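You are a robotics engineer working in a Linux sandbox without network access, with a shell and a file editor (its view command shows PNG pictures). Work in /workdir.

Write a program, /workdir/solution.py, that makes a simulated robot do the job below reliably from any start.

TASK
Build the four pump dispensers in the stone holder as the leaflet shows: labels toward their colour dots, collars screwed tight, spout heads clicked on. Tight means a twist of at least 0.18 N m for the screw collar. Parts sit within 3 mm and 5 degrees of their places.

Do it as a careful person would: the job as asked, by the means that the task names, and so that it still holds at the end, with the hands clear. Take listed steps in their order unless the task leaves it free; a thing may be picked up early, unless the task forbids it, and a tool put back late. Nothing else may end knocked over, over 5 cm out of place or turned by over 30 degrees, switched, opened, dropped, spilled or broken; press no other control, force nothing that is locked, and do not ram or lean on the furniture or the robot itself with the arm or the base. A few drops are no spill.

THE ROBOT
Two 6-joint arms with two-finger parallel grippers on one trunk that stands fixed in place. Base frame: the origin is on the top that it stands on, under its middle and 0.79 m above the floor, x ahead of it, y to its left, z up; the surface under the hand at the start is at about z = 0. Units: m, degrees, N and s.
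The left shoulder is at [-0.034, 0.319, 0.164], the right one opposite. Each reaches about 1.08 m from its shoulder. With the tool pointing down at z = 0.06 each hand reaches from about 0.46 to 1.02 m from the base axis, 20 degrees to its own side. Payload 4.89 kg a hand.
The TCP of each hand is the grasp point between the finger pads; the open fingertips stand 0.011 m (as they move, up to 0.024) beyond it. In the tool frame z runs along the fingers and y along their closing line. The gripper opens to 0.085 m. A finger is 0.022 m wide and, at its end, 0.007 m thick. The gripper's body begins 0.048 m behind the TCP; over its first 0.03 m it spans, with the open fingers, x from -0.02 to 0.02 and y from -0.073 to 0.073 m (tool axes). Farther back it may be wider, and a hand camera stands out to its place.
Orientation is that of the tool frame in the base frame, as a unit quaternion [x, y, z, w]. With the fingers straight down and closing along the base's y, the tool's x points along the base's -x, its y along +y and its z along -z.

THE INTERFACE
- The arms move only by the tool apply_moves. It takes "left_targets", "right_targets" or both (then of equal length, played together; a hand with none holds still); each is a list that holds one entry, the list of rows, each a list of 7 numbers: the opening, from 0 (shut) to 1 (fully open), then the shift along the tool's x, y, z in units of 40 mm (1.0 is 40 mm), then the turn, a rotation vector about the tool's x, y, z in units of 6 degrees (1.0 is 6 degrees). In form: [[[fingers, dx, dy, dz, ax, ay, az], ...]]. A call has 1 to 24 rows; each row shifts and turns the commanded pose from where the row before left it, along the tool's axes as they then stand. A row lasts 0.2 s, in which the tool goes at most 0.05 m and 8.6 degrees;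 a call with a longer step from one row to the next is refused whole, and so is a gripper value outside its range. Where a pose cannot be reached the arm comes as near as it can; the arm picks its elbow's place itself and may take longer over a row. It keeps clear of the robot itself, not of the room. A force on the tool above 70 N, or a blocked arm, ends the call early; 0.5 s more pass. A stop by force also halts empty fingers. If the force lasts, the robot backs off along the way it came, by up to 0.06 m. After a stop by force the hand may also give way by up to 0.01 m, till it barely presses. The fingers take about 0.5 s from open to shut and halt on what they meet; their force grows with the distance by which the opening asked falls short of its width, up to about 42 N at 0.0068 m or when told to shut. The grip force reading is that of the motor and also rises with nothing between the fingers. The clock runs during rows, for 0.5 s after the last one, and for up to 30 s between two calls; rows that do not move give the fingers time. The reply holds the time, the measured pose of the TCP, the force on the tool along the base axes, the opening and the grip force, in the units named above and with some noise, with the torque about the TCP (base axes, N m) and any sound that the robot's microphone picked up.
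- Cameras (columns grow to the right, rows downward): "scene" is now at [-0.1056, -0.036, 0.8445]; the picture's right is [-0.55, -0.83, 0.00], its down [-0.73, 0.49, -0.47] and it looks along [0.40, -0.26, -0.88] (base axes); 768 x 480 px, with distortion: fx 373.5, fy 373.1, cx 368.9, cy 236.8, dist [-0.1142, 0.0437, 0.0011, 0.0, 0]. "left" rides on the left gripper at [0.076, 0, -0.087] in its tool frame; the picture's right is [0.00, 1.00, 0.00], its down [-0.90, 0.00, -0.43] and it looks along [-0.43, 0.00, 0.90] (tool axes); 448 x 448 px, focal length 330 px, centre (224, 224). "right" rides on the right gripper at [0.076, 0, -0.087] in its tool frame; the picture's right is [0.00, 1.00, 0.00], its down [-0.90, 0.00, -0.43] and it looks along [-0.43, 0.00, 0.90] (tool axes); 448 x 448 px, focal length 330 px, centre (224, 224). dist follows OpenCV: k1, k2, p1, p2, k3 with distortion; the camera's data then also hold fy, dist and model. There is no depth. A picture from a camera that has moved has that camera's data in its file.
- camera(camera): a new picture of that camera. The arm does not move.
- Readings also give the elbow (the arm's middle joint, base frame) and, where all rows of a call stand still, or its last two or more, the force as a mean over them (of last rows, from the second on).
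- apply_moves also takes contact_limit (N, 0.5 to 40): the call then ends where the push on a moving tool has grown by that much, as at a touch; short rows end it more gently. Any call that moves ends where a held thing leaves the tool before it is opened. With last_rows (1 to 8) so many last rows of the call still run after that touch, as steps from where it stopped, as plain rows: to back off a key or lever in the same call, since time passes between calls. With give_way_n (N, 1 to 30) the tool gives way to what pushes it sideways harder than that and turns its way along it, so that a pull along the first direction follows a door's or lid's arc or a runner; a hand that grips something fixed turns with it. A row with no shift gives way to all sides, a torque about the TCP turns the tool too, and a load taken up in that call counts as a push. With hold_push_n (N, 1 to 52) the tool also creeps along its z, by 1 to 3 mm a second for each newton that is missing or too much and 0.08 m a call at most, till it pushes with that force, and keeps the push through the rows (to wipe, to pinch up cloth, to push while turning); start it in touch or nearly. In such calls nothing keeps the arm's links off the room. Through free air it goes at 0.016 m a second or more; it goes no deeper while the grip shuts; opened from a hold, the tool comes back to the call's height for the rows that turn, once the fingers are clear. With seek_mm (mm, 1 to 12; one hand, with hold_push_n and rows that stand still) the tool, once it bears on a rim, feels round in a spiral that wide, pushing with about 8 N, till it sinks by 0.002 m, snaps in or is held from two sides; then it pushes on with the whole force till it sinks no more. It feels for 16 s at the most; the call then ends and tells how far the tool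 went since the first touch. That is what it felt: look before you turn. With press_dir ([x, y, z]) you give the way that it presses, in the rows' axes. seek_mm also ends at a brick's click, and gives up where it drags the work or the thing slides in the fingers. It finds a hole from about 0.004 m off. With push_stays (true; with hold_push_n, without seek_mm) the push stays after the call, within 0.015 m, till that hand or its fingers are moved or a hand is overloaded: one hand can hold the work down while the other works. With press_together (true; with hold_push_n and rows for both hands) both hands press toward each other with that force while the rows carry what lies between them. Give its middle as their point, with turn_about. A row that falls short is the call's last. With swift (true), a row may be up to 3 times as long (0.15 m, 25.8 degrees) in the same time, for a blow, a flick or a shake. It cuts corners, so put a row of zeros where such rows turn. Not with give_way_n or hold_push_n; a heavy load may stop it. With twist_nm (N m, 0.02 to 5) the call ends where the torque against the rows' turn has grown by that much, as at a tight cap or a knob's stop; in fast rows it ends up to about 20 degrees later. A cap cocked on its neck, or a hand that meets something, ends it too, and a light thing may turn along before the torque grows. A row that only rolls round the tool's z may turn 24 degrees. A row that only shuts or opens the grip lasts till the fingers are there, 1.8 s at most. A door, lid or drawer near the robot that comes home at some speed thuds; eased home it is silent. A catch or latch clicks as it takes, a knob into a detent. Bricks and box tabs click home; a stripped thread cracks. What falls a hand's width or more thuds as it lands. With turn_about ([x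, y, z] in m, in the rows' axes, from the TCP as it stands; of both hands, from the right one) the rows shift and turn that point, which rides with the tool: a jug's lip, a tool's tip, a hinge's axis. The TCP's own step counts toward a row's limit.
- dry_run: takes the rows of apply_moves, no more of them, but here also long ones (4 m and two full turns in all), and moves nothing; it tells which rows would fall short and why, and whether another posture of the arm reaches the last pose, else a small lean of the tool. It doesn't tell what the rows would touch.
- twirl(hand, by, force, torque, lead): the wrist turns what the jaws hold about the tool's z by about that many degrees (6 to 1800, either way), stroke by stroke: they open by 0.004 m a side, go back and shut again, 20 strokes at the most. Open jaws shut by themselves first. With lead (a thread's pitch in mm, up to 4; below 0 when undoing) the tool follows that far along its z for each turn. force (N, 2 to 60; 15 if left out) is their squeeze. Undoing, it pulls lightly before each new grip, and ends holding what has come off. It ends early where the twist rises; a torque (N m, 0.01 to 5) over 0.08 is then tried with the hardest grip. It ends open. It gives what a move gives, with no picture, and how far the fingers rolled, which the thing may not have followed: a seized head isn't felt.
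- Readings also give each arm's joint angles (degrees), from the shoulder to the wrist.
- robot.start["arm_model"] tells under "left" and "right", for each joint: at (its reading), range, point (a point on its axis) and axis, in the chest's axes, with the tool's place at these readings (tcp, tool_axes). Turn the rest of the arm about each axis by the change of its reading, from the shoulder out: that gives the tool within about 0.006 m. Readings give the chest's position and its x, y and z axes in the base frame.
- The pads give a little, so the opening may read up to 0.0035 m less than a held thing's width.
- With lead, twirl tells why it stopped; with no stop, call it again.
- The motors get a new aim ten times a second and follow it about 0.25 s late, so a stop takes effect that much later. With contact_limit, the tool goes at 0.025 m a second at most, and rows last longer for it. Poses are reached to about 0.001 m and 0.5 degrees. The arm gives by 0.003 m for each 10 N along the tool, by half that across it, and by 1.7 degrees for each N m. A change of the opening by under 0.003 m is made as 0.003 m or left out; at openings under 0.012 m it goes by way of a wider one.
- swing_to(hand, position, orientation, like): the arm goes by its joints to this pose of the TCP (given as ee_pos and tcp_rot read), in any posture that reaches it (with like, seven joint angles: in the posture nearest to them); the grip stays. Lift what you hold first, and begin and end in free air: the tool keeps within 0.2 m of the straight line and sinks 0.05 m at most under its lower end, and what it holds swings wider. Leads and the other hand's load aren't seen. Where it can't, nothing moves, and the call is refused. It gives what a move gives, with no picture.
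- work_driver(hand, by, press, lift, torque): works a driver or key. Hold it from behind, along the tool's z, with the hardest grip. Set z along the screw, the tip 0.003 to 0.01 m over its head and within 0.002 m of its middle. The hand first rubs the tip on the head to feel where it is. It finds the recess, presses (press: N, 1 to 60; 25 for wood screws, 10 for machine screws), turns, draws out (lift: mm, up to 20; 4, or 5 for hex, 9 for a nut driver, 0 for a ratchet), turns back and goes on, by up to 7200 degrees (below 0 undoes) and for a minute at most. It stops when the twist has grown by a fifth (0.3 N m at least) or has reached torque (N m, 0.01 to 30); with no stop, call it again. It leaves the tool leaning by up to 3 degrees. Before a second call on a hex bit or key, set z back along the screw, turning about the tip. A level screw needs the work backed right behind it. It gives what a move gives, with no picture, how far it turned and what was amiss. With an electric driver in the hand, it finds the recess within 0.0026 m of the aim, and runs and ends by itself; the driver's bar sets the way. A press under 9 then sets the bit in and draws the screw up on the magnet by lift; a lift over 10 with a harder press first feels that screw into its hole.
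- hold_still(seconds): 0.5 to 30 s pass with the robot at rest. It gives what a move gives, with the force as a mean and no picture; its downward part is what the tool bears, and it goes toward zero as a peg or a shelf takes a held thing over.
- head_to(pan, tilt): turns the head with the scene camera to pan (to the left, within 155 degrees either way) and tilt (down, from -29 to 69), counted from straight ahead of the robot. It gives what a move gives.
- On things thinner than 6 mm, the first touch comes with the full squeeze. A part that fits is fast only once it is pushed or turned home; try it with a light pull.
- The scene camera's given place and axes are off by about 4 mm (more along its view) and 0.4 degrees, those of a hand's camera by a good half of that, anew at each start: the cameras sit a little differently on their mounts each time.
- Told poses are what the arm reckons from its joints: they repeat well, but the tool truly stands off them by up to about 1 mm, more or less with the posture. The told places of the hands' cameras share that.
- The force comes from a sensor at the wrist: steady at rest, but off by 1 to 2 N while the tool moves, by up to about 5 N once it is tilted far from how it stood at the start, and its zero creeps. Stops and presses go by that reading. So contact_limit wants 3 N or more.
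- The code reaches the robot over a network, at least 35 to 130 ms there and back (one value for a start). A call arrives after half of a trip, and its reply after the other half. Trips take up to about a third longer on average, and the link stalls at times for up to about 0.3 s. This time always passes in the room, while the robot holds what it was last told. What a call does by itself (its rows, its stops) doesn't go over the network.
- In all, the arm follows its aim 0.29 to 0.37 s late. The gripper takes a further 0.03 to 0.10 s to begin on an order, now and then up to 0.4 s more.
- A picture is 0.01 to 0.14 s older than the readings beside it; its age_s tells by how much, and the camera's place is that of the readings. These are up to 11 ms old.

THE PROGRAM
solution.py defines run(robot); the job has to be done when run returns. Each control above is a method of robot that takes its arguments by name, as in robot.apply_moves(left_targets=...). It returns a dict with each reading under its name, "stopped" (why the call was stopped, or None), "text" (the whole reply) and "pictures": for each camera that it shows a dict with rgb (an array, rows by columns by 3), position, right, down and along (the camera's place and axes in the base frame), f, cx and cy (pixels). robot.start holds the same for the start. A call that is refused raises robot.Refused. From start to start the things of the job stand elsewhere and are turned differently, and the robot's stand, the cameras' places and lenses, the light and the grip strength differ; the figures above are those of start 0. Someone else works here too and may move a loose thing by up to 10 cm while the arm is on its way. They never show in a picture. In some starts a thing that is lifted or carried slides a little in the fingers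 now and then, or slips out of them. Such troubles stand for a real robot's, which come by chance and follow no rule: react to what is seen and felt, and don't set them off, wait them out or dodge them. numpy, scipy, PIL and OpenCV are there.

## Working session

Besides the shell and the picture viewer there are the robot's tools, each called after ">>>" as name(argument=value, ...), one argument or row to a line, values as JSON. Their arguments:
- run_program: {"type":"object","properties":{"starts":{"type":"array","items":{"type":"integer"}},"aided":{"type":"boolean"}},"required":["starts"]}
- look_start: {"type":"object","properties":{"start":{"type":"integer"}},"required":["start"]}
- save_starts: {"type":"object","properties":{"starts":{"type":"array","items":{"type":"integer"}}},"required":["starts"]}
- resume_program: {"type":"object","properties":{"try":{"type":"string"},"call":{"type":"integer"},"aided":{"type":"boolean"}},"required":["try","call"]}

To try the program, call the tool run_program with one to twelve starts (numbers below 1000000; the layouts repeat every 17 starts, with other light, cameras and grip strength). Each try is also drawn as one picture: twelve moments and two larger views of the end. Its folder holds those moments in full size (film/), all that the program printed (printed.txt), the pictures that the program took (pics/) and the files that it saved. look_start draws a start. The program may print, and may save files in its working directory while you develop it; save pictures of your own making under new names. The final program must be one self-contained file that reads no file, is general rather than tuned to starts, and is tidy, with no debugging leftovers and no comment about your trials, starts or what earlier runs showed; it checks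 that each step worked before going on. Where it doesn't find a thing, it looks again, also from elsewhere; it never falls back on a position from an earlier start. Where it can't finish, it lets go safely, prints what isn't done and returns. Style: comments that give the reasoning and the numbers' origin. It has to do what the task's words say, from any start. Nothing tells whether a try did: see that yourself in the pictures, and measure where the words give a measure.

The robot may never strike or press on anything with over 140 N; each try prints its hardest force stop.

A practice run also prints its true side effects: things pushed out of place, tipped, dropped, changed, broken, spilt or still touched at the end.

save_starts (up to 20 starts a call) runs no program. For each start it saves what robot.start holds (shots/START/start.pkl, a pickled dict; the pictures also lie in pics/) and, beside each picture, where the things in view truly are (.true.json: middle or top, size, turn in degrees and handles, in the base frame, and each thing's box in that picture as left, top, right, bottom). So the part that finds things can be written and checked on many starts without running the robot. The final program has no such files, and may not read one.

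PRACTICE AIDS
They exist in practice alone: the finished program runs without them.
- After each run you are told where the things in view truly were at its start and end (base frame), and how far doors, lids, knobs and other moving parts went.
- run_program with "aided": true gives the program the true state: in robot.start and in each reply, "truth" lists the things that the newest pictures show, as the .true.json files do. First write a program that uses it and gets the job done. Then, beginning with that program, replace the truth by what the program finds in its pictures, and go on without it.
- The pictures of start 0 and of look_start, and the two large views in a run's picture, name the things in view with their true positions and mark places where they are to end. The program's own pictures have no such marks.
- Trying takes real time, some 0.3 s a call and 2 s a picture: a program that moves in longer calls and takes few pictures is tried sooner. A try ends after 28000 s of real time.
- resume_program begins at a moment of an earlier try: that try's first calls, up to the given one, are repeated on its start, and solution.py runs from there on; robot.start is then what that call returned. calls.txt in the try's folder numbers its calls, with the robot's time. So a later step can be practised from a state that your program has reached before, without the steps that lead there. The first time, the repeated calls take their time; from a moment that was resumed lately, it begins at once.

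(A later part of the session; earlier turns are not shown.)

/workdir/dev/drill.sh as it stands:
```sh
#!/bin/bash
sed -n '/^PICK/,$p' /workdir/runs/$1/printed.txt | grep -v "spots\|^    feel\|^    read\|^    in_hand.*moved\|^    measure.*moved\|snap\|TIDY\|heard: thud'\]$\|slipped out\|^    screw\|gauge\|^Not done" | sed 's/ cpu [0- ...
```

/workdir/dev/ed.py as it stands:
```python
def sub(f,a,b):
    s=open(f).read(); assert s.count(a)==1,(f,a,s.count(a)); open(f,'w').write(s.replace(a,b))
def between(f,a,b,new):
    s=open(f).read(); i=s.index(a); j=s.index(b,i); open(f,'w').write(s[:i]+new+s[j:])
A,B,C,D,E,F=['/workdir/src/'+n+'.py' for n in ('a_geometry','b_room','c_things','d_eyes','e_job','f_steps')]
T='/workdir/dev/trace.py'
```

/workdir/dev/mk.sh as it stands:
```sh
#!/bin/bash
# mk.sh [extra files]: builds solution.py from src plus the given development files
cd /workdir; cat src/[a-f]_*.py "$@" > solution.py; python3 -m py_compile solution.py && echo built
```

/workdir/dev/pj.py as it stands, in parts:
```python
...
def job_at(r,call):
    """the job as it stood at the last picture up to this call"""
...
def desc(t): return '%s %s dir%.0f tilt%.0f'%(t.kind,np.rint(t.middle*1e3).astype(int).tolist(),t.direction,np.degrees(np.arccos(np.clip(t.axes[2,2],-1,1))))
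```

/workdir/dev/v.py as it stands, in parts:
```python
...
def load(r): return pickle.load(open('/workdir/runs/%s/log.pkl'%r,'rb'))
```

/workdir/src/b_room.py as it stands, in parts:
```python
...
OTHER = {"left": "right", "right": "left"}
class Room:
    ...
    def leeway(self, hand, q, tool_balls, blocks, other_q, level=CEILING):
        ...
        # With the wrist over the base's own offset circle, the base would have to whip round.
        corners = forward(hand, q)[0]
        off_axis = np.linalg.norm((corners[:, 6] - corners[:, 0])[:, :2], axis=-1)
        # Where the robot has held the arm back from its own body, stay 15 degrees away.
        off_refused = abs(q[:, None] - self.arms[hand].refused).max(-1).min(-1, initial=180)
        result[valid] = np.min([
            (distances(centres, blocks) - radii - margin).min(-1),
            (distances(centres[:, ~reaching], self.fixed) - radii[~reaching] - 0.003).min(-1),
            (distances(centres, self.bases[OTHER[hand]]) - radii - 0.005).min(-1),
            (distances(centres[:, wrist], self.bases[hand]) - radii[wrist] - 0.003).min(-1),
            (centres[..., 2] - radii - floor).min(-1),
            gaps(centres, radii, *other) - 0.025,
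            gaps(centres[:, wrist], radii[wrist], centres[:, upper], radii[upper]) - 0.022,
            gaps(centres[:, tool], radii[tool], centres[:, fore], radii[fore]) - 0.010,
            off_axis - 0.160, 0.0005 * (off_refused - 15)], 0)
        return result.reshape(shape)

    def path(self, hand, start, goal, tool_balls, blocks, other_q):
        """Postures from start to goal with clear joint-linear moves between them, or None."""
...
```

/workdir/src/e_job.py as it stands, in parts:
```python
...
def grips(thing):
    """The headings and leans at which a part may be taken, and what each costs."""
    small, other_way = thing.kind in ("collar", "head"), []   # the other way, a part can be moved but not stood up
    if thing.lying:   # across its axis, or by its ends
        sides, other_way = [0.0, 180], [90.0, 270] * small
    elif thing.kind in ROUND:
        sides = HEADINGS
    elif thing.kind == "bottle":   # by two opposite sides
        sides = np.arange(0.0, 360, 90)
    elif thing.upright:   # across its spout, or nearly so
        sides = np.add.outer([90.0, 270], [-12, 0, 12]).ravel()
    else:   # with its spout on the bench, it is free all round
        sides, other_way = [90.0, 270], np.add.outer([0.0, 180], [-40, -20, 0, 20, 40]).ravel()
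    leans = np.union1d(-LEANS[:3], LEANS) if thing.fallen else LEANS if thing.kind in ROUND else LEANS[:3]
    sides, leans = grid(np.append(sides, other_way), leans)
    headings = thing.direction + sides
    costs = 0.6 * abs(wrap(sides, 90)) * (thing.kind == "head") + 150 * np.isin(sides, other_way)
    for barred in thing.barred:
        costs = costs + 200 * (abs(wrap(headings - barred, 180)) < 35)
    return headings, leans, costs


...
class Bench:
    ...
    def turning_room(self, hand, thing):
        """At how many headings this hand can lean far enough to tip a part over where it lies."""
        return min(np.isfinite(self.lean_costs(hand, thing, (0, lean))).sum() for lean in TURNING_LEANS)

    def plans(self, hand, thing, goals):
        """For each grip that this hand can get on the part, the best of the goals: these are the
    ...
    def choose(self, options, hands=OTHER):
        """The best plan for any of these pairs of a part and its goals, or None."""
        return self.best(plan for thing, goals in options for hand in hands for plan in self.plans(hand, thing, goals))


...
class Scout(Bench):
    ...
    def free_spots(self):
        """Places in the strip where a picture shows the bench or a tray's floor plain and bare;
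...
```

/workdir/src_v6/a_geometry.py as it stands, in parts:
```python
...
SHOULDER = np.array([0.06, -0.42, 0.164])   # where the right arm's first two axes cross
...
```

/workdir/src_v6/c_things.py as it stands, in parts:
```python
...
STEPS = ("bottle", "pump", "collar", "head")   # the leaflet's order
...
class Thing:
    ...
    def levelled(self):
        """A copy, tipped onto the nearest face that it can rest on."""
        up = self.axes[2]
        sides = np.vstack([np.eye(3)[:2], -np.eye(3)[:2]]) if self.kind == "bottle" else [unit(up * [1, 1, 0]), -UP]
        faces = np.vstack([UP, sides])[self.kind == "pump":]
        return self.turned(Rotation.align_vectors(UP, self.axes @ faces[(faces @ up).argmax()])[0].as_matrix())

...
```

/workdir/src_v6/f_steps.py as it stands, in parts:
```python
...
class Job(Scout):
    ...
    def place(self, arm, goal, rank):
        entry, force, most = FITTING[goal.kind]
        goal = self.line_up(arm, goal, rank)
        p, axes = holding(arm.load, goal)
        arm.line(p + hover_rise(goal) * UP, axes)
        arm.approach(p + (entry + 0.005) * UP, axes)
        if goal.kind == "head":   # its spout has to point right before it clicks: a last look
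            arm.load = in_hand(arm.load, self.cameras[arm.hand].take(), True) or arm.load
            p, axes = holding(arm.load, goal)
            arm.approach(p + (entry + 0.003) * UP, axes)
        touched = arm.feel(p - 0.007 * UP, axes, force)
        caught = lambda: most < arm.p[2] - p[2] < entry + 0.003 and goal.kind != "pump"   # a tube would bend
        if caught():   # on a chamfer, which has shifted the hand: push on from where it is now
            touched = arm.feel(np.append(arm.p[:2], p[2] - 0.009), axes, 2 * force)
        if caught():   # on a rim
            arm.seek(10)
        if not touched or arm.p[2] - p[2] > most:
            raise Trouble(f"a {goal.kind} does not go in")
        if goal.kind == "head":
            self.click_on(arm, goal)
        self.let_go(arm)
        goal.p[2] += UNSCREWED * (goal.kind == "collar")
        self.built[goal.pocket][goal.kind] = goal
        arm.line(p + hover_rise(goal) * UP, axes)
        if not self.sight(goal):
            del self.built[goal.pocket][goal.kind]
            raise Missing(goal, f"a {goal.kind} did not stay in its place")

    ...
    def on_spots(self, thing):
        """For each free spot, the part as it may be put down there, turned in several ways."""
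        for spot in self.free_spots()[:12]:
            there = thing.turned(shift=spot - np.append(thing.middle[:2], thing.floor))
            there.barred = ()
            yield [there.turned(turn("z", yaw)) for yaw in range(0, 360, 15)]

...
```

```bash
cd /workdir; export OMP_NUM_THREADS=1 OPENBLAS_NUM_THREADS=1; python3 - <<'E'
import sys; sys.path.insert(0,'/workdir/dev')
from ed import *
between(F,'''        """The parts for later steps that no hand''','''        self.built[goal.pocket][goal.kind] = goal
        parts''','''        """The parts for later steps that no hand could fetch once this goal stands. It may leave
        no room beside the holder, or be in the way of the right arm's shoulder housing."""
''')
E
(python3 dev/sim.py s11 100 102 145 s0 > tmp/sa.txt 2>&1 &  python3 dev/sim.py 152 123 153 s3 s6 > tmp/sb.txt 2>&1; wait); cat tmp/s[ab].txt | cut -c1-220
```

```text
s11 rack -0.49 near 0.244 L L L L35(spot [0.31 0.  ]) L | R R R15 R25 | R R R L25 sl8 sl2 sl2 sl2 | L L L R15 | 105s
100 rack -0.54 near 0.218 L L L15 L | R R R R15 | R15 R15 R L25 sl4 sl1 sl1 sl1 | L L L FAIL-head[[0.17, -0.35]] | 87s
102 rack -0.49 near 0.296 L L L L | R R R15 R25 | R R R15 R15 sr2 sr1 sr1 sr1 | R R L FAIL-head[[0.28, -0.27]] | 99s
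145 rack -0.49 near 0.270 L L L L | R R R15 R25 | R R15 R25 FAIL-collar[[0.19, -0.45]] sr4 sr1 sr1 sr1 | R R R FAIL-head[[0.31, -0.29]] | 118s
s0 rack -0.49 near 0.288 L L L L | R R R15 R25 | R R25 R15 R35 sr4 sr1 sr1 sr61 | R R R R | 131s
152 rack -0.54 near 0.231 L L L L | R R R R15 | R R R R15 sr4 sr2 sr2 sr2 | R R L FAIL-head[[0.19, -0.34]] | 93s
123 rack -0.39 near 0.339 L L25(spot [ 0.41 -0.23]) L L L | L R R R25 | R L L25 FAIL-collar[[0.22, -0.44]] sl4 sl1 sl1 sl1 | L L L L15 | 87s
153 rack -0.54 near 0.235 L L L L35(spot [0.41 0.06]) L | R R R R15 | R R R R15 sr5 sr2 sr2 sr2 | R R L L | 130s
s3 rack -0.39 near 0.297 L L L L | L R R R25 | R R L L sl4 sl1 sl1 sl2 | L L L L15 | 106s
s6 rack -0.49 near 0.225 L L L L | R R R15 R25 | R R R15 L15 sl8 sl1 sl2 sl2 | L L L R25(spot [0.41 0.08]) R | 117s
```

```bash
cd /workdir; export OMP_NUM_THREADS=1 OPENBLAS_NUM_THREADS=1; python3 - <<'E'
import sys; sys.path.insert(0,'/workdir/dev')
from ed import *
between(F,'''        """The parts for later steps that no hand''','''        del self.built[goal.pocket][goal.kind]
        return parts''','''        """The parts for later steps that no hand could fetch once this goal stands: the hand needs
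        about 0.18 m around a part, and the right arm's shoulder housing 0.23 m around its base."""
        within = lambda p, reach: np.linalg.norm((goal.p - p)[:2]) < reach
        parts = [t for t in self.loose if t.kind in STEPS[STEPS.index(goal.kind) + 1:] and (within(t.p, 0.18) or within(SHOULDER, 0.23))]
        self.built[goal.pocket][goal.kind] = goal
        parts = [part for part in parts if not self.choose([(part, [part])])]
''')
sub(E,"[-12, 0, 12]).ravel()","[-24, -12, 0, 12, 24]).ravel()")
E
(python3 dev/sim.py s11 100 102 145 > tmp/sa.txt 2>&1 &  python3 dev/sim.py 152 153 s3 s6 > tmp/sb.txt 2>&1; wait); cat tmp/s[ab].txt | cut -c1-220; dev/mk.sh dev/trace.py dev/x_drill.py
```

```text
s11 rack -0.49 near 0.244 L L L L35(spot [0.31 0.  ]) L | R R R15 R25 | R R R L25 sl8 sl2 sl2 sl2 | L L L L | 66s
100 rack -0.54 near 0.218 L L L15 L | R R R R15 | R15 R15 R L25 sl4 sl1 sl1 sl1 | L L L FAIL-head[[0.17, -0.35]] | 66s
102 rack -0.49 near 0.296 L L L L | R R R15 R25 | R R R15 R15 sr2 sr1 sr1 sr1 | R R L L25 | 43s
145 rack -0.49 near 0.270 L L L L | R R R15 R25 | R R15 R25 FAIL-collar[[0.19, -0.45]] sr4 sr1 sr1 sr1 | R R R L25 | 48s
152 rack -0.54 near 0.231 L L L L | R R R R15 | R R R R15 sr4 sr2 sr2 sr2 | R R L FAIL-head[[0.19, -0.34]] | 46s
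153 rack -0.54 near 0.235 L L L L35(spot [0.41 0.06]) L | R R R R15 | R R R R15 sr5 sr2 sr2 sr2 | R R L L | 71s
s3 rack -0.39 near 0.297 L L L L | L R R R25 | R R L L sl4 sl1 sl1 sl2 | L L L L15 | 50s
s6 rack -0.49 near 0.225 L L L L | R R R15 R25 | R R R15 L15 sl8 sl1 sl2 sl2 | L L L R25 | 72s
built
```

```bash
cd /workdir; python3 - <<'E'
import pickle,numpy as np
rows=pickle.load(open('tmp/probe_rows.pkl','rb'))
for k,hand in (('obase','left'),('own','right')):
    P=sorted(round(D[k][:n].min()*1e3) for h,n,m,D,*_ in rows if h==hand and n>0 and D[k][:n].min()<0.013)
    R=sorted(round(D[k][n].min()*1e3) for h,n,m,D,*_ in rows if h==hand and m and D[k][n].min()<0.02)
    print(k,'pass',P,'\n refused',R)
E
```

```text
obase pass [-27, -14, -7, -6, 1, 3, 3, 3, 3, 3, 4, 4, 4, 4, 4, 4, 4, 4, 4, 5, 5, 5, 5, 5, 5, 5, 6, 6, 7, 7, 7, 7, 7, 7, 7, 8, 8, 8, 9, 9, 9, 9, 9, 10, 10, 10, 10, 11, 11, 11, 12, 13, 13, 13, 13, 13] 
 refused [-31, -17, -7, -6, 6, 7]
own pass [4, 4, 4, 4, 4, 4, 4, 5, 5, 5, 5, 5, 5, 5, 5, 5, 5, 5, 5, 5, 6, 6, 6, 6, 6, 6, 6, 6, 7, 7, 7, 7, 7, 7, 7, 8, 8, 8, 8, 8, 8, 9, 9, 9, 9, 9, 9, 9, 9, 10, 10, 10, 10, 10, 10, 10, 10, 10, 10, 11, 11, 11, 11, 11, 11, 11, 11, 11, 11, 11, 11, 11, 11, 11, 12, 12, 12, 12, 12, 12, 12, 12, 12, 12, 12, 12, 13, 13, 13, 13] 
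 refused [8, 10, 10, 12]
```

```bash
cd /workdir; export OMP_NUM_THREADS=1 OPENBLAS_NUM_THREADS=1; python3 - <<'E'
import sys; sys.path.insert(0,'/workdir/dev')
from ed import *
sub(B,"- radii - 0.005).min(-1),","- radii - 0.001).min(-1),")
E
(python3 dev/sim.py s11 > tmp/sa.txt 2>&1 &  python3 dev/sim.py 145 > tmp/sb.txt 2>&1; wait); cat tmp/s[ab].txt | cut -c1-220; dev/mk.sh dev/trace.py dev/x_drill.py
```

```text
s11 rack -0.49 near 0.244 L L L L | R R R15 R25 | R R L25 L25 sl8 sl2 sl2 sl2 | L L L L | 47s
145 rack -0.49 near 0.270 L L L L | R R R15 R25 | R R15 R25 L35 sl6 sl1 sl1 sl1 | L L L L25 | 48s
built
```

>>> run_program(
  starts=[1,15],
  aided=true,
)

```text
start 1: the program ran to its end; ended at 1953 s after 607 calls; force stops 0; side effects: none; picture: runs/032_start1/film.png
truly, at the start (base frame, m): stone holder middle [0.297, -0.257, 0.016], turned 177.0 degrees; square bottle middle [0.42, -0.021, 0.053], turned -90.0 degrees; square bottle middle [0.281, 0.054, 0.053], turned -43.0 degrees; square bottle middle [0.42, 0.057, 0.053], turned -90.0 degrees; square bottle middle [0.343, -0.021, 0.053], turned -90.0 degrees; dip tube pump middle [0.404, -0.493, 0.06], turned -90.0 degrees; spout head middle [0.185, 0.105, 0.01], turned -17.0 degrees; screw collar middle [0.259, -0.431, 0.015], turned -123.0 degrees; spout head middle [0.221, -0.16, 0.01], turned 101.0 degrees; screw collar middle [0.405, -0.583, 0.009], turned 162.0 degrees; spout head middle [0.2, 0.034, 0.016], turned -86.0 degrees; screw collar middle [0.404, -0.435, 0.015], turned -90.0 degrees; spout head middle [0.223, -0.109, 0.01], turned -43.0 degrees; flip lid middle [0.535, 0.002, 0.179], turned to -0.0 degrees (shut 0.0, open 150.0); bottle cap middle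 [0.561, -0.124, 0.15], turned -87.0 degrees; lotion bottle middle [0.535, 0.002, 0.087], turned -90.0 degrees
truly, at the end (base frame, m): stone holder middle [0.297, -0.257, 0.016], turned 177.0 degrees; square bottle middle [0.42, -0.021, 0.053], turned -90.0 degrees; square bottle middle [0.281, 0.054, 0.053], turned -43.0 degrees; square bottle middle [0.42, 0.057, 0.053], turned -90.0 degrees; square bottle middle [0.249, -0.012, 0.053], turned 50.0 degrees; dip tube pump middle [0.206, -0.493, 0.06], turned -90.0 degrees; dip tube pump middle [0.272, -0.493, 0.06], turned -90.0 degrees; dip tube pump middle [0.338, -0.493, 0.06], turned -90.0 degrees; dip tube pump middle [0.404, -0.493, 0.06], turned -90.0 degrees; screw collar middle [0.345, -0.367, 0.009], turned 170.0 degrees; spout head middle [0.185, 0.105, 0.01], turned -17.0 degrees; screw collar middle [0.305, -0.387, 0.013], turned 22.0 degrees; spout head middle [0.21, -0.25, 0.027], turned 169.0 degrees; screw collar middle [0.405, -0.583, 0.009], turned 162.0 degrees; spout head middle [0.2, 0.034, 0.016], turned -85.0 degrees; screw collar middle [0.404, -0.435, 0.015], turned -90.0 degrees
truly, parts that move: flip lid turns from 0 (shut) to 150 (open) degrees: -0 at the start, -0 to -0 on the way, -0 at the end
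 17 truetilt 90
    feel #541 t1768 True off [ 0.2 -0.6 12.2] f [ 0.3 -0.9  1.6] w 19.0
    in_hand pic134 moved [1.9 0.3 0.1] turn [-6.3  0.   5.1] sc 0.48 ERR [-3.  -1.1  0.4] -1 truetilt 90
    feel #549 t1788 True off [-0.3  0.1 15.1] f [ 0.8 -3.3 -0.2] w 19.0
  EXAMINE #555 t1798 head [ 360.1 -144.2   23.1] y-39 tilt180 -> head [ 359.6 -144.8   20.7] y-47 tilt175 fallen True sc 0.69 ERR [-0.4 -0.3  1. ] -3 truetilt 180
    spots [[189, -116], [339, -11], [294, -161], [160, -146], [354, 33], [294, -116], [204, -161], [175, -341]]
PICK #557 t1816 left head [ 359.6 -144.8   20.7] y-47 tilt175 heading 43 lean -0 cost 2 -> None head [ 190.  -116.9   23. ] y28 tilt180 cpu 1509 real 2868
    measure pic[138] head moved [1.1 1.4 0.2] 4 sc 0.87 ERR [0.1 0.5 0.3] 0 truetilt 180
    feel #562 t1840 False off [ 1.3  0.3 -0. ] f [ 0.2  1.6 -1.9] w 36.0
    measure pic[138, 139] head moved [0.2 0.1 0.5] -1 sc 0.75 ERR [0.3 0.6 0.7] -1 truetilt 180
    feel #565 t1844 False off [-0.1 -0.9 -0.1] f [ 0.3  0.2 -1.5] w 36.0
    feel #567 t1847 False off [-0.   0.5  0.3] f [ 0.6  0.1 -1.2] w 36.0
    in_hand pic140 moved [0.1 0.1 0. ] turn [-0.2  0.1 -0.3] sc 0.71 ERR [ 1.2 -0.1  0.8] -1 truetilt 180
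    feel #573 t1862 True off [-0.  -0.1 13.9] f [ 0.1  0.9 -0.7] w 20.1
  QUARTER #573 t1862
    in_hand pic141 moved [-0.2 -0.  -0.1] turn [-0.2  0.1 -0.4] sc 0.54 ERR [ 1.  -0.4  1.8] -0 truetilt 180
    feel #581 t1881 True off [ 1.1 -0.4 12.1] f [ 2.4  0.6 -0.5] w 20.1
  QUARTER #581 t1881
    in_hand pic142 moved [-3.1  1.8  0.1] turn [-11.7  -0.2  -0.9] sc 0.71 ERR [ 1.  -0.6 -0.4] -0 truetilt 90
    feel #590 t1901 True off [ 0.4  0.5 11.4] f [-0.3  0.9 -0.3] w 19.7
    in_hand pic143 moved [1.7 1.3 0.2] turn [-0.4  0.1 -0.4] sc 0.51 ERR [ 2.4  1.7 -0.8] 1 truetilt 89
    feel #598 t1920 True off [ 0.1 -0.4 12.1] f [2.8 1.2 0.3] w 19.7
    measure pic[144, 145] head moved [ 0.2  0.5 -0.5] -0 sc 0.87 ERR [ 0.   0.5 -0. ] 0
  EXAMINE #604 t1930 head [ 189.4 -115.     0.3] y48 -> head [ 189.9 -115.5    0. ] y45 fallen False sc 0.87 ERR [ 0.   0.5 -0. ] 0
DRILL head ok #604 t1930 cpu 1531 real 2984
Not done: no bottle in place 1; no pump in place 1; no collar in place 1; no head in place 1; no bottle in place 2; no pump in place 2; no collar in place 2; no head in place 2; no bottle in place 3; no pump in place 3; no collar in place 3; no head in place 3; no bottle in place 4; no pump in place 4; no collar in place 4; no head in place 4.
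END #607 t1953 cpu 1533 real 2998

start 15: the program ran to its end; ended at 1017 s after 326 calls; force stops 0; side effects: none; picture: runs/032_start15/film.png
truly, at the start (base frame, m): stone holder middle [0.332, -0.159, 0.016], turned 7.0 degrees; square bottle middle [0.42, -0.021, 0.053], turned -90.0 degrees; square bottle middle [0.343, 0.057, 0.053], turned -90.0 degrees; square bottle middle [0.42, 0.057, 0.053], turned -90.0 degrees; square bottle middle [0.343, -0.021, 0.053], turned -90.0 degrees; dip tube pump middle [0.404, -0.493, 0.06], turned -90.0 degrees; spout head middle [0.313, 0.12, 0.01], turned 135.0 degrees; spout head middle [0.197, -0.303, 0.01], turned -66.0 degrees; screw collar middle [0.416, -0.585, 0.009], turned 178.0 degrees; spout head middle [0.187, 0.051, 0.016], turned -157.0 degrees; screw collar middle [0.404, -0.435, 0.015], turned -90.0 degrees; spout head middle [0.27, -0.018, 0.016], turned -120.0 degrees; flip lid middle [0.535, 0.002, 0.179], turned to -0.0 degrees (shut 0.0, open 150.0); bottle cap middle [0.561, -0.124, 0.15], turned -87.0 degrees; lotion bottle middle [0.535, 0.002, 0.087], turned -90.0 degrees; wipes lid middle [0.139, -0.771, 0.055], turned to 163.2 degrees (shut 0.0, open 172.0)
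truly, at the end (base frame, m): stone holder middle [0.332, -0.159, 0.016], turned 7.0 degrees; square bottle middle [0.27, -0.075, 0.029], turned -90.0 degrees; square bottle middle [0.343, 0.057, 0.053], turned -90.0 degrees; square bottle middle [0.42, 0.057, 0.053], turned -90.0 degrees; square bottle middle [0.342, -0.02, 0.053], turned -94.0 degrees; dip tube pump middle [0.206, -0.493, 0.06], turned -90.0 degrees; dip tube pump middle [0.272, -0.493, 0.06], turned -90.0 degrees; dip tube pump middle [0.338, -0.493, 0.06], turned -90.0 degrees; dip tube pump middle [0.404, -0.493, 0.06], turned -90.0 degrees; screw collar middle [0.254, -0.455, 0.015], turned -92.0 degrees; spout head middle [0.246, -0.112, 0.019], turned -40.0 degrees; screw collar middle [0.159, -0.253, 0.009], turned -72.0 degrees; spout head middle [0.315, -0.348, 0.01], turned -120.0 degrees; screw collar middle [0.416, -0.585, 0.009], turned 178.0 degrees; spout head middle [0.315, -0.11, 0.01], turned 108.0 degrees; screw collar middle [0.34, -0.286, 0.009], turned 105.0 degrees
truly, parts that move: flip lid turns from 0 (shut) to 150 (open) degrees: -0 at the start, -0 to -0 on the way, -0 at the end; wipes lid turns from 0 (shut) to 172 (open) degrees: 163.2 at the start, 163.2 to 163.2 on the way, 163.2 at the end
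[ 1.2 -0.1  0.7] w 29.9
    in_hand pic70 moved [-0.1 -0.3 -0.1] turn [-0.1 -1.9 -0.2] sc 0.60 ERR [-0.   0.1  0.1] truetilt 180
    feel #272 t817 True off [ 0.1  0.9 11.7] f [2.  3.5 1.3] w 29.7
  QUARTER #272 t817
    in_hand pic71 moved [-0.1 -3.2 -0.2] turn [-0.  -0.1 -0. ] sc 0.64 ERR [-0.6  0.8 -0.3] truetilt 90
    feel #280 t838 True off [-0.2  0.2 10.6] f [ 0.5 -0.2  0. ] w 29.3
    in_hand pic72 moved [-0.7  1.5  0.3] turn [-0.   0.7  0. ] sc 0.80 ERR [-0.3 -0.4 -1. ] truetilt 90
    feel #288 t859 True off [ 0.8  0.4 11.3] f [1.7 3.  1.4] w 29.3
    measure pic[73, 74] collar moved [-0.2 -0.4 -0.5] 0 sc 0.82 ERR [ 0.4  0.2 -0.5]
  EXAMINE #294 t869 collar [ 340.6 -284.    -0.6] y170 -> collar [ 340.4 -285.8    0. ] y170 fallen False sc 0.85 ERR [ 0.4  0.2 -0.5]
DRILL collar ok #294 t869 cpu 390 real 1090
PICK #294 t869 left head [ 206.2 -299.9    1.6] y-65 heading 25 lean 0 cost 2 -> 1 head [ 298.6 -163.4  122.5] y7 cpu 391 real 1091
    measure pic[75] head moved [-1.1  0.3 -1.6] 0 sc 0.85 ERR [-1.  -0.7  0. ] 1
    feel #299 t898 False off [-0.  -1.7  0.7] f [ 0.  -0.1  0.1] w 36.1
    measure pic[75, 76] head moved [ 0.2  0.  -0. ] -0 sc 0.89 ERR [-0.8 -0.7 -0. ] 1
    feel #302 t902 False off [-0.   0.2 -0.9] f [ 0.3 -0.2  0.3] w 36.1
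    feel #304 t905 False off [-0.3 -1.   0.4] f [-0.3 -0.2  0.1] w 36.1
    in_hand pic77 moved [-0.4 -0.3 -0. ] turn [ 0.4 -0.4  0.4] sc 0.81 ERR [-0.8 -0.5  0. ] 0 truetilt 1
DROP #308 t912 head [ 271.6 -215.6  151.7] y-20
      #309 t914 apply_moves ['heard: thud']
  TIDY #311 t916 [ 271.3 -215.9  179. ]
Trouble: a head slipped out of the fingers.
  search head pic[78] 23s 
  search head pic[78, 79] 29s 
      head [ 305.2 -343.2   22.1] y-120 tilt177 sc 0.85
  EXAMINE #322 t992 head [ 305.2 -343.2   22.1] y-120 tilt177 -> head [ 305.4 -343.8   20.4] y-121 tilt177 fallen True sc 0.73 ERR [-0.6 -0.6  0.6] -1 truetilt 180
    TRUE [([246, -112, 19], 89), ([315, -348, 10], 180), ([315, -110, 10], 180), ([272, -21, 16], 0)]
  TIDY #322 t992 [ 308.  -352.9  140.5]
Trouble: drill: no spot plan.
DRILL head FAILED #323 t1009 cpu 465 real 1243
Not done: no bottle in place 1; no pump in place 1; no collar in place 1; no head in place 1; no bottle in place 2; no pump in place 2; no collar in place 2; no head in place 2; no bottle in place 3; no pump in place 3; no collar in place 3; no head in place 3; no bottle in place 4; no pump in place 4; no collar in place 4; no head in place 4.
END #326 t1017 cpu 469 real 1253
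```

```bash
cd /workdir; dev/drill.sh 032_start15 160
```

```text
PICK #18 t66 left head [306.3 111.3  0.5] y135 h 249 lean 15 cost 28 -> 0 head [ 231.1 -171.2  122.5] y7
DROP #31 t93 head [294.1 -70.7 167.6] y50 tilt3
  search head pic[10] 12s 
  head [ 254.5 -122.  12.1] y138 tilt87 sc 0.67
  head [449.3 -45.2  13.4] y-85 tilt90 sc 0.53
  EXAMINE #42 t119 head [ 254.5 -122.  12.1] y138 tilt87 -> head [ 236.2 -117.5  10.9] y49 tilt90 fallen True sc 0.73 ERR [-0.3 -0.4  1.1] -1 truetilt 89
  TRUE [([246, -112, 19], 89), ([197, -303, 10], 0), ([187, 51, 16], 0), ([270, -18, 16], 0)]
Trouble: drill: no spot plan.
DRILL head FAILED #43 t140
PICK #43 t140 left collar [ 254.9 -446.1  7.9] y0 h 230 lean 15 cost 26 -> 0 collar [ 231.1 -171.2  91. ] y-113
DROP #56 t168 collar [ 254.5 -324.1  147.2] y-54 tilt7
  search collar pic[16] 6s 
  collar [ 398.4 -375.8  16.9] y-8 tilt85 sc 0.65
  collar [ 521.3 -495.4  17.4] y68 tilt90 sc 0.67
  collar [ 181.  -416.2  20.4] y90 tilt105 sc 0.52
  EXAMINE #67 t188 collar [ 398.4 -375.8  16.9] y-8 tilt85 -> collar [ 398.7 -375.6  16.9] y-8 tilt89 fallen True sc 0.70 ERR [ 0.1 -0.7  2. ] truetilt 90
  TRUE [([206, -435, 15], 0), ([407, -376, 15], 90), ([416, -585, 9], 0), ([404, -435, 15], 0)]
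PICK #69 t202 left collar [ 398.7 -375.6  16.9] y-8 tilt89 h 172 lean -0 cost 2 -> None collar [ 156.8 -246.6  18.1] y-68 tilt90
  QUARTER #83 t235
  EXAMINE #105 t280 collar [ 158.1 -253.2  1.1] y90 tilt3 -> collar [ 158.9 -253.9  0. ] y138 fallen False sc 0.71 ERR [-0.1 -0.9 -0.5]
DRILL collar ok #105 t280
PICK #105 t280 left head [279.7 -24.5  5.9] y-120 h -30 lean 0 cost 11 -> 0 head [ 231.1 -171.2  122.5] y7
DROP #117 t315 head [277.9 -24.6 128.3] y-119
  search head pic[30] 18s 
  head [281.2 -26.8  2.3] y-119 tilt2 sc 0.51
  head [-66.4 -33.8  13.6] y-95 tilt92 sc 0.59
  EXAMINE #128 t347 head [281.2 -26.8  2.3] y-119 tilt2 -> head [280.9 -26.7  6. ] y-119 fallen False sc 0.84 ERR [ 0.1 -0.9  0. ] -1
  TRUE [([246, -112, 19], 89), ([197, -303, 10], 0), ([187, 51, 16], 0), ([272, -21, 16], 0)]
DRILL head ok #128 t347
PICK #128 t347 left head [191.4  40.4  6. ] y-157 h 113 lean 0 cost 18 -> 3 head [ 433.7 -147.8  122.5] y7
DROP #140 t401 head [316.  -67.2 164.6] y-71
  search head pic[36] 20s 
  head [ 326.1 -103.7  2.9] y-79 tilt6 sc 0.78
  head [450.3 -46.7  14. ] y-86 tilt93 sc 0.54
  head [430.7 146.3  12.5] y164 tilt96 sc 0.51
  EXAMINE #151 t435 head [ 326.1 -103.7  2.9] y-79 tilt6 -> head [ 322.9 -103.  22. ] y102 tilt173 fallen True sc 0.76 ERR [ 0.3 -0.4  0.9] -0 truetilt 180
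  TRUE [([246, -112, 19], 89), ([197, -303, 10], 0), ([314, -105, 10], 180), ([272, -21, 16], 0)]
Trouble: drill: no spot plan.
DRILL head FAILED #152 t461
PICK #152 t461 left bottle [420.7 -22.3  8. ] y-89 h 181 lean 0 cost 15 -> 0 bottle [ 231.1 -171.2  10. ] y7
DROP #164 t487 bottle [ 324.9 -113.9  145.7] y-36
  search bottle pic[42] 12s 
  bottle [312.1 -96.6  27.5] y-26 tilt86 sc 0.81
  bottle [423.7  39.  29.7] y259 tilt96 sc 0.47
  EXAMINE #175 t514 bottle [312.1 -96.6  27.5] y-26 tilt86 -> bottle [312.1 -95.7  24.6] y-26 tilt83 fallen True sc 0.76 ERR [ 0.2 -1.3  1.3] -26 truetilt 84
  TRUE [([270, -75, 29], 84), ([343, 57, 53], 0), ([420, 57, 53], 0), ([342, -20, 53], 0)]
Trouble: drill: no spot plan.
DRILL bottle FAILED #176 t545
PICK #176 t545 left collar [ 205.9 -436.  8.2] y0 h 220 lean 25 cost 23 -> 3 collar [ 433.7 -147.8  91. ] y-143
  measure pic[45, 46] collar [ 205.7 -436.  6. ] y0 -> NONE (no truth)
Trouble: a collar is not where it was.
  search collar pic[47] 9s 
  collar [ 257.6 -457.7  1.7] y0 tilt11 sc 0.99
  EXAMINE #188 t582 collar [ 257.6 -457.7  1.7] y0 tilt11 -> collar [ 253.4 -456.3  6. ] y137 fallen False sc 0.82 ERR [-0.6 -1.3 -0.5]
  TRUE [([254, -455, 15], 0), ([416, -585, 9], 0), ([404, -435, 15], 0)]
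PICK #188 t582 right collar [ 403.6 -436.4  7.7] y0 h 250 lean 0 cost 2 -> 0 collar [ 231.1 -171.2  91. ] y-43
DROP #202 t631 collar [ 393.8 -373.1  134.4] y-8
  search collar pic[53] 7s 
  collar [ 490.2 -554.9  18.8] y73 tilt97 sc 0.78
  collar [ 385.3 -358.1  0.6] y0 tilt10 sc 0.84
  collar [ 509.4 -506.  17. ] y60 tilt87 sc 0.59
  EXAMINE #213 t651 collar [ 490.2 -554.9  18.8] y73 tilt97 -> False
  EXAMINE #217 t667 collar [ 385.3 -358.1  0.6] y0 tilt10 -> collar [ 386.  -360.9  17.2] y-140 tilt179 fallen True sc 0.85 ERR [-0.1  0.  -0.3] truetilt 180
  TRUE [([254, -455, 15], 0), ([416, -585, 9], 0), ([386, -361, 9], 180)]
PICK #219 t679 right collar [ 386.  -360.9  17.2] y-140 tilt179 h 170 lean -0 cost 0 -> None collar [ 340.  -269.5  20. ] y-125 tilt180
Trouble: the right arm finds no clear way.
  EXAMINE #239 t720 collar [ 386.1 -360.8  18.4] y-140 tilt178 -> collar [ 386.5 -360.7  17.3] y82 tilt179 fallen True sc 0.88 ERR [-0.4 -0.9 -0.2] truetilt 180
PICK #243 t742 right collar [ 386.5 -360.7  17.3] y82 tilt179 h 162 lean 15 cost 13 -> None collar [ 340.  -284.5  20. ] y97 tilt180
  QUARTER #256 t779
  QUARTER #272 t817
  EXAMINE #294 t869 collar [ 340.6 -284.  -0.6] y170 -> collar [ 340.4 -285.8  0. ] y170 fallen False sc 0.85 ERR [ 0.4  0.2 -0.5]
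DRILL collar ok #294 t869
PICK #294 t869 left head [ 206.2 -299.9  1.6] y-65 h 25 lean 0 cost 2 -> 1 head [ 298.6 -163.4  122.5] y7
DROP #308 t912 head [ 271.6 -215.6  151.7] y-20
  search head pic[78] 23s 
  search head pic[78, 79] 29s 
  head [ 305.2 -343.2  22.1] y-120 tilt177 sc 0.85
  EXAMINE #322 t992 head [ 305.2 -343.2  22.1] y-120 tilt177 -> head [ 305.4 -343.8  20.4] y-121 tilt177 fallen True sc 0.73 ERR [-0.6 -0.6  0.6] -1 truetilt 18
  TRUE [([246, -112, 19], 89), ([315, -348, 10], 180), ([315, -110, 10], 180), ([272, -21, 16], 0)]
Trouble: drill: no spot plan.
DRILL head FAILED #323 t1009
END #326 t1017
```

```bash
cd /workdir; dev/drill.sh 032_start1 160
```

```text
PICK #18 t65 left head [ 230.9 -100.4  0.4] y-43 h 227 lean 0 cost 3 -> 1 head [ 332.  -258.6  122.5] y177
DROP #30 t92 head [ 254.6 -139.3  139.1] y-74
  search head pic[10] 14s 
  head [ 247.6 -117.9  12. ] y21 tilt89 sc 0.78
  head [446.9 -44.3  14.3] y-78 tilt96 sc 0.58
  EXAMINE #41 t120 head [ 247.6 -117.9  12. ] y21 tilt89 -> head [ 247.8 -118.3  10. ] y25 tilt90 fallen True sc 0.77 ERR [-0.3 -0.2  0. ] -0 truetilt 90
  TRUE [([185, 105, 10], 0), ([221, -160, 10], 0), ([200, 34, 16], 0), ([253, -105, 8], 90)]
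PICK #43 t146 left head [ 247.8 -118.3  10. ] y25 tilt90 h 205 lean -0 cost 3 -> None head [240.9 -16.1  12.9] y25 tilt90
  QUARTER #57 t177
  EXAMINE #80 t224 head [254.3  -8.6  27.2] y-112 tilt179 -> head [253.9  -9.3  26.2] y-104 tilt175 fallen True sc 0.74 ERR [ 0.2 -0.5  0.2] 3 truetilt 180
PICK #82 t246 right head [253.9  -9.3  26.2] y-104 tilt175 h 166 lean -25 cost 31 -> None head [ 325.  -131.9  23. ] y-59 tilt180
  QUARTER #98 t289
  QUARTER #114 t329
  EXAMINE #137 t380 head [ 325.8 -133.1  0.2] y-78 tilt2 -> head [ 325.2 -132.8  0. ] y-76 fallen False sc 0.77 ERR [ 0.5 -0.3  0. ] -1
DRILL head ok #137 t380
PICK #137 t380 left collar [ 198.4 -438.4  9.3] y0 h 220 lean 25 cost 26 -> 2 collar [ 264.1 -255.  91. ] y-103
DROP #152 t441 collar [ 219.9 -399.3  124.9] y-24 tilt7
  search collar pic[34] 12s 
  collar [ 343.3 -367.7  1.1] y0 sc 0.79
  collar [ 219.7 -541.6  18.1] y-3 tilt88 sc 0.49
  collar [ 165.5 -511.2  17.4] y-0 tilt92 sc 0.56
  EXAMINE #163 t467 collar [ 343.3 -367.7  1.1] y0 -> collar [ 343.7 -368.2  0. ] y-170 fallen False sc 0.75 ERR [ 0.7  0.8 -0.5]
  TRUE [([343, -369, 9], 0), ([259, -431, 15], 0), ([405, -583, 9], 0), ([404, -435, 15], 0)]
DRILL collar ok #163 t467
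PICK #163 t467 left head [ 211.8 -160.5  0.9] y101 h 371 lean 0 cost 3 -> 3 head [ 196.2 -251.4  122.5] y177
DROP #175 t516 head [ 204.1 -221.1  149.7] y150
  search head pic[40] 23s 
  head [ 232.5 -612.2  12.8] y-179 tilt91 sc 0.57
  EXAMINE #188 t565 head [ 232.5 -612.2  12.8] y-179 tilt91 -> False
  search head pic[40, 43] 44s 
  head [-93.2 118.3  12.6] y-121 tilt95 sc 0.51
  head [-75.5  -5.4  14.3] y54 tilt89 sc 0.61
  EXAMINE #191 t621 head [-93.2 118.3  12.6] y-121 tilt95 -> False
  EXAMINE #191 t621 head [-75.5  -5.4  14.3] y54 tilt89 -> False
  search head pic[40, 43] 52s 
  head [ 305.7 -476.5  44.1] y97 tilt115 sc 0.50
  head [ 191.9 -470.  52.8] y-92 tilt51 sc 0.49
  EXAMINE #195 t662 head [ 305.7 -476.5  44.1] y97 tilt115 -> False
  EXAMINE #200 t686 head [ 191.9 -470.  52.8] y-92 tilt51 -> False
  search head pic[48, 49, 50, 51, 52, 53, 54] 142s 
  head [ 530.4 -836.8  14.4] y-97 tilt86 sc 0.58
  EXAMINE #218 t741 head [ 530.4 -836.8  14.4] y-97 tilt86 -> False
  search head pic[48, 49, 50, 51, 52, 53, 54] 271s 
  TRUE [([185, 105, 10], 0), ([210, -250, 27], 90), ([200, 34, 16], 0)]
  search head pic[55, 56, 57, 58, 59, 60, 61] 135s 
  head [519.  320.7  15.6] y-67 tilt100 sc 0.54
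  EXAMINE #236 t821 head [519.  320.7  15.6] y-67 tilt100 -> False
  search head pic[55, 56, 57, 58, 59, 60, 61] 191s 
  head [ 217.  -248.6  31.2] y166 tilt67 sc 0.57
  EXAMINE #240 t859 head [ 217.  -248.6  31.2] y166 tilt67 -> False
  TRUE [([185, 105, 10], 0), ([210, -250, 27], 90), ([200, 34, 16], 0)]
Trouble: drill: not found.
DRILL head FAILED #241 t890
PICK #241 t890 right head [ 325.2 -132.8  0. ] y-76 h 194 lean 0 cost 2 -> 0 head [ 399.9 -262.2  122.5] y177
DROP #253 t914 head [ 372.5 -197.3  146. ] y-132
  search head pic[67] 12s 
  head [ 437.1 -193.1  23.2] y-123 tilt178 sc 0.80
  head [451.5 -46.9  14.8] y-87 tilt97 sc 0.48
  EXAMINE #264 t939 head [ 437.1 -193.1  23.2] y-123 tilt178 -> head [ 438.7 -193.7  20.3] y-121 tilt178 fallen True sc 0.70 (no truth)
  TRUE [([185, 105, 10], 0), ([210, -250, 27], 90), ([200, 34, 16], 0)]
PICK #266 t966 left head [ 438.7 -193.7  20.3] y-121 tilt178 h 59 lean 15 cost 164 -> None head [ 205.  -116.9  23. ] y-61 tilt180
  EXAMINE #288 t1019 head [ 205.2 -116.5  21.3] y-61 tilt180 -> head [ 203.  -112.7  20.6] y-67 tilt177 fallen True sc 0.75 ERR [0.4 0.7 0.5] 1 truetilt 180
PICK #290 t1044 right head [ 203.  -112.7  20.6] y-67 tilt177 h 203 lean -0 cost 1 -> None head [ 325.  -131.9  23. ] y-67 tilt180
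  QUARTER #306 t1089
  QUARTER #322 t1128
  EXAMINE #345 t1179 head [ 327.9 -128.5  0.2] y-67 -> head [ 326.7 -127.4  0.5] y-68 tilt3 fallen True sc 0.84 ERR [-0.2  0.4  0.6] 0
PICK #347 t1204 left head [ 326.7 -127.4  0.5] y-68 tilt3 h 202 lean -0 cost 2 -> None head [ 205.  -116.9  3. ] y-158
  EXAMINE #369 t1255 head [ 204.2 -117.2  0.3] y-158 -> head [ 204.  -117.5  0. ] y-158 fallen False sc 0.89 ERR [ 0.2 -0.3  0. ] 0
DRILL head ok #369 t1255
PICK #369 t1255 left bottle [343.6 -20.8  5.7] y-91 h 179 lean 0 cost 1 -> 3 bottle [ 196.2 -251.4  10. ] y177
DROP #382 t1302 bottle [323.4 -84.1 140.2] y-114
  search bottle pic[95] 10s 
  bottle [ 305.1 -110.4  23.3] y59 tilt88 sc 0.75
  bottle [249.6 -82.9  22.1] y-0 tilt87 sc 0.46
  EXAMINE #393 t1325 bottle [ 305.1 -110.4  23.3] y59 tilt88 -> bottle [ 305.  -112.4  22.9] y59 tilt91 fallen True sc 0.81 ERR [ 0.2 -0.3  0.2] -178 truetilt 9
  TRUE [([420, -21, 53], 0), ([281, 54, 53], 0), ([420, 57, 53], 0), ([281, -152, 22], 90)]
PICK #395 t1358 left bottle [ 305.  -112.4  22.9] y59 tilt91 h 59 lean -0 cost 2 -> None bottle [238.6  33.1  24.8] y104 tilt90
  QUARTER #409 t1392
  EXAMINE #423 t1422 bottle [249.3 -12.6  10.7] y140 -> bottle [249.6 -12.3  6. ] y50 fallen False sc 0.81 ERR [ 0.6 -0.3 -0.5] 0
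DRILL bottle ok #423 t1422
PICK #430 t1467 left collar [ 259.6 -430.4  6.4] y0 h 220 lean 15 cost 14 -> 3 collar [ 196.2 -251.4  91. ] y-103
DROP #442 t1490 collar [ 240.4 -380.  135.8] y-32 tilt5
  search collar pic[111] 6s 
  collar [ 304.6 -383.7  23. ] y-91 tilt159 sc 0.90
  collar [ 488.9 -453.5  20.6] y73 tilt100 sc 0.64
  collar [ 512.8 -439.1  18.2] y-82 tilt95 sc 0.58
  EXAMINE #453 t1510 collar [ 304.6 -383.7  23. ] y-91 tilt159 -> collar [ 305.  -383.7  21.3] y-91 tilt159 fallen True sc 0.87 ERR [-0.1  0.2  0.4] truetilt 15
  TRUE [([345, -367, 9], 0), ([305, -387, 13], 158), ([405, -583, 9], 0), ([404, -435, 15], 0)]
Trouble: drill: no spot plan.
DRILL collar FAILED #454 t1524
PICK #454 t1524 left head [ 204.  -117.5  0. ] y-158 h 112 lean 0 cost 1 -> 3 head [ 196.2 -251.4  122.5] y177
DROP #466 t1545 head [ 204.2 -119.  128.8] y-158
  search head pic[117] 17s 
  head [ 331.2 -168.6  13.6] y-130 tilt89 sc 0.83
  EXAMINE #477 t1576 head [ 331.2 -168.6  13.6] y-130 tilt89 -> head [ 333.2 -169.7  10.1] y-131 tilt87 fallen True sc 0.84 ERR [ 0.9 -0.7  0.1] 11 truetilt 90
  TRUE [([185, 105, 10], 0), ([210, -250, 27], 90), ([200, 34, 16], 0), ([333, -183, 8], 90)]
PICK #479 t1603 left head [ 333.2 -169.7  10.1] y-131 tilt87 h 49 lean -0 cost 3 -> None head [ 184.4 -108.6  13.8] y-56 tilt90
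  QUARTER #493 t1638
  #507 t1667 apply_moves ['heard: thud', 'stopped in row 18 (left hand): the held thing left the tool; the commanded pose is now the measured one', 'stopped in 
  search head pic[126] 13s 
  head [ 201.5 -170.8  13.5] y68 tilt90 sc 0.82
  head [ 263.5 -474.4  14.7] y16 tilt92 sc 0.65
  head [ 184.  -409.4  13.1] y178 tilt90 sc 0.55
  EXAMINE #516 t1692 head [ 201.5 -170.8  13.5] y68 tilt90 -> head [ 202.6 -172.4  10. ] y71 tilt90 fallen True sc 0.81 ERR [ 1.3 -0.2  2.4] -171 truetilt 90
  TRUE [([185, 105, 10], 0), ([210, -250, 27], 90), ([200, 34, 16], 0), ([214, -166, 8], 90)]
PICK #518 t1713 right head [ 202.6 -172.4  10. ] y71 tilt90 h 251 lean -0 cost 1 -> None head [ 346.  -151.3  12.9] y26 tilt90
  QUARTER #533 t1752
  EXAMINE #555 t1798 head [ 360.1 -144.2  23.1] y-39 tilt180 -> head [ 359.6 -144.8  20.7] y-47 tilt175 fallen True sc 0.69 ERR [-0.4 -0.3  1. ] -3 truetilt 180
PICK #557 t1816 left head [ 359.6 -144.8  20.7] y-47 tilt175 h 43 lean -0 cost 2 -> None head [ 190.  -116.9  23. ] y28 tilt180
  QUARTER #573 t1862
  QUARTER #581 t1881
  EXAMINE #604 t1930 head [ 189.4 -115.  0.3] y48 -> head [ 189.9 -115.5  0. ] y45 fallen False sc 0.87 ERR [ 0.  0.5 -0. ] 0
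DRILL head ok #604 t1930
END #607 t1953
```

```bash
cd /workdir; export OMP_NUM_THREADS=1 OPENBLAS_NUM_THREADS=1; grep -n "spots" runs/032_start15/printed.txt runs/032_start1/printed.txt | cut -c1-230; cat > tmp/t_why.py <<'E'
import sys; sys.path.insert(0,'/workdir/dev')
from pj import *
for r,call,kind,xy in (('032_start15',43,'head',(236,-117)),('032_start15',152,'head',(323,-103)),('032_start15',176,'bottle',(312,-96)),('032_start15',323,'head',(305,-343)),('032_start1',454,'collar',(305,-384))):
    job=job_at(r,call); t=min((t for t in job.loose if t.kind==kind),key=lambda t:np.linalg.norm(t.p[:2]*1e3-xy))
    print(r,call,job.L[job.i]['call'],job.L[job.i]['tag'],desc(t),'can hold',bool(job.choose([(t,[t])])),'spots',[(s[:2]*1e3).astype(int).tolist() for s in job.free_spots()])
    for poses in job.on_spots(t.levelled()):
        print('   ',desc(poses[0]),[(int(job.turning_room(h,poses[0])),len(job.plans(h,t,poses))) for h in OTHER])
E
python3 tmp/t_why.py
```

```text
runs/032_start15/printed.txt:66:    spots [[324, -299], [369, -284], [294, -269], [264, 60], [309, -344], [414, -269], [279, -314], [354, -329], [160, -254], [339, -254], [204, -14]]
runs/032_start15/printed.txt:169:    spots [[294, -299], [219, 45], [264, 45], [339, -269], [384, -269], [204, 0], [414, -239], [264, -269]]
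runs/032_start15/printed.txt:182:    spots [[294, -299], [219, 45], [264, 45], [339, -284], [204, 0], [264, -269], [384, -269], [309, -254], [175, -359], [414, -239]]
runs/032_start1/printed.txt:46:    spots [[399, -131], [354, -131], [249, -11], [324, -161], [160, -101], [175, -341]]
runs/032_start1/printed.txt:61:    spots [[399, -131], [324, -131], [160, -116], [160, -341], [294, -161], [369, -161], [204, -341]]
runs/032_start1/printed.txt:157:    spots [[204, -116], [160, -116], [354, -131], [399, -116], [309, -131], [249, -26], [204, -26], [384, -161], [160, -341], [160, -161], [204, -161], [279, -161]]
runs/032_start1/printed.txt:167:    spots [[399, -131], [324, -131], [249, -11], [175, -356], [369, -161], [294, -161]]
runs/032_start1/printed.txt:188:    spots [[204, -116], [414, -146], [249, -26], [175, -146], [384, -116], [204, -26], [175, -341], [369, -161]]
runs/032_start1/printed.txt:215:    spots [[399, -131], [339, -11], [175, -356], [249, -11], [354, 33], [294, -26]]
runs/032_start1/printed.txt:271:    spots [[189, -116], [399, -131], [339, -11], [324, -116], [160, -341], [354, 33], [204, -341], [204, -161]]
runs/032_start1/printed.txt:293:    spots [[324, -116], [399, -131], [339, -11], [354, -146], [294, -146], [175, -341], [354, 33], [160, -116], [204, -101]]
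runs/032_start1/printed.txt:308:    spots [[189, -116], [339, -11], [294, -161], [160, -146], [354, 33], [294, -116], [204, -161], [175, -341]]
032_start15 43 42 look_at head [280, -25, 16] dir-120 tilt0 can hold True spots [[204, -29], [160, -269], [294, -269]]
    head [205, -29, 13] dir-120 tilt0 [(3, 11), (4, 15)]
    head [160, -269, 13] dir-120 tilt0 [(7, 11), (0, 5)]
    head [295, -269, 13] dir-120 tilt0 [(0, 11), (4, 15)]
032_start15 152 151 look_at head [281, -27, 16] dir-119 tilt0 can hold True spots [[384, -299], [414, -329], [354, -329], [324, -299], [309, -344], [414, -269], [354, -269], [294, -269]]
    head [385, -299, 13] dir-119 tilt0 [(1, 11), (4, 15)]
    head [415, -329, 13] dir-119 tilt0 [(0, 11), (4, 15)]
    head [355, -329, 13] dir-119 tilt0 [(1, 11), (1, 15)]
    head [325, -299, 13] dir-119 tilt0 [(0, 11), (4, 15)]
    head [310, -344, 13] dir-119 tilt0 [(1, 11), (0, 10)]
    head [415, -269, 13] dir-119 tilt0 [(0, 11), (2, 15)]
    head [355, -269, 13] dir-119 tilt0 [(1, 11), (4, 15)]
    head [295, -269, 13] dir-119 tilt0 [(0, 11), (4, 15)]
032_start15 176 175 look_at bottle [344, -22, 54] dir-90 tilt0 can hold True spots [[384, -314], [414, -344], [369, -269], [414, -284]]
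    bottle [385, -314, 49] dir-90 tilt0 [(1, 12), (2, 12)]
    bottle [415, -344, 49] dir-90 tilt0 [(1, 12), (3, 12)]
    bottle [370, -269, 49] dir-90 tilt0 [(1, 12), (4, 12)]
    bottle [415, -284, 49] dir-90 tilt0 [(0, 12), (2, 12)]
032_start15 323 322 look_at head [243, -110, 11] dir49 tilt90 can hold False spots [[414, -359], [204, -329], [369, -359], [249, -314], [399, -314]]
    head [415, -359, 13] dir49 tilt90 [(1, 0), (5, 0)]
    head [205, -329, 13] dir49 tilt90 [(1, 0), (0, 0)]
    head [370, -359, 13] dir49 tilt90 [(2, 0), (7, 0)]
    head [250, -314, 13] dir49 tilt90 [(2, 0), (0, 0)]
    head [400, -314, 13] dir49 tilt90 [(2, 0), (2, 0)]
032_start1 454 453 look_at collar [344, -368, 8] dir-170 tilt0 can hold True spots [[204, -356]]
    collar [205, -357, 12] dir-170 tilt0 [(0, 3), (0, 2)]
```

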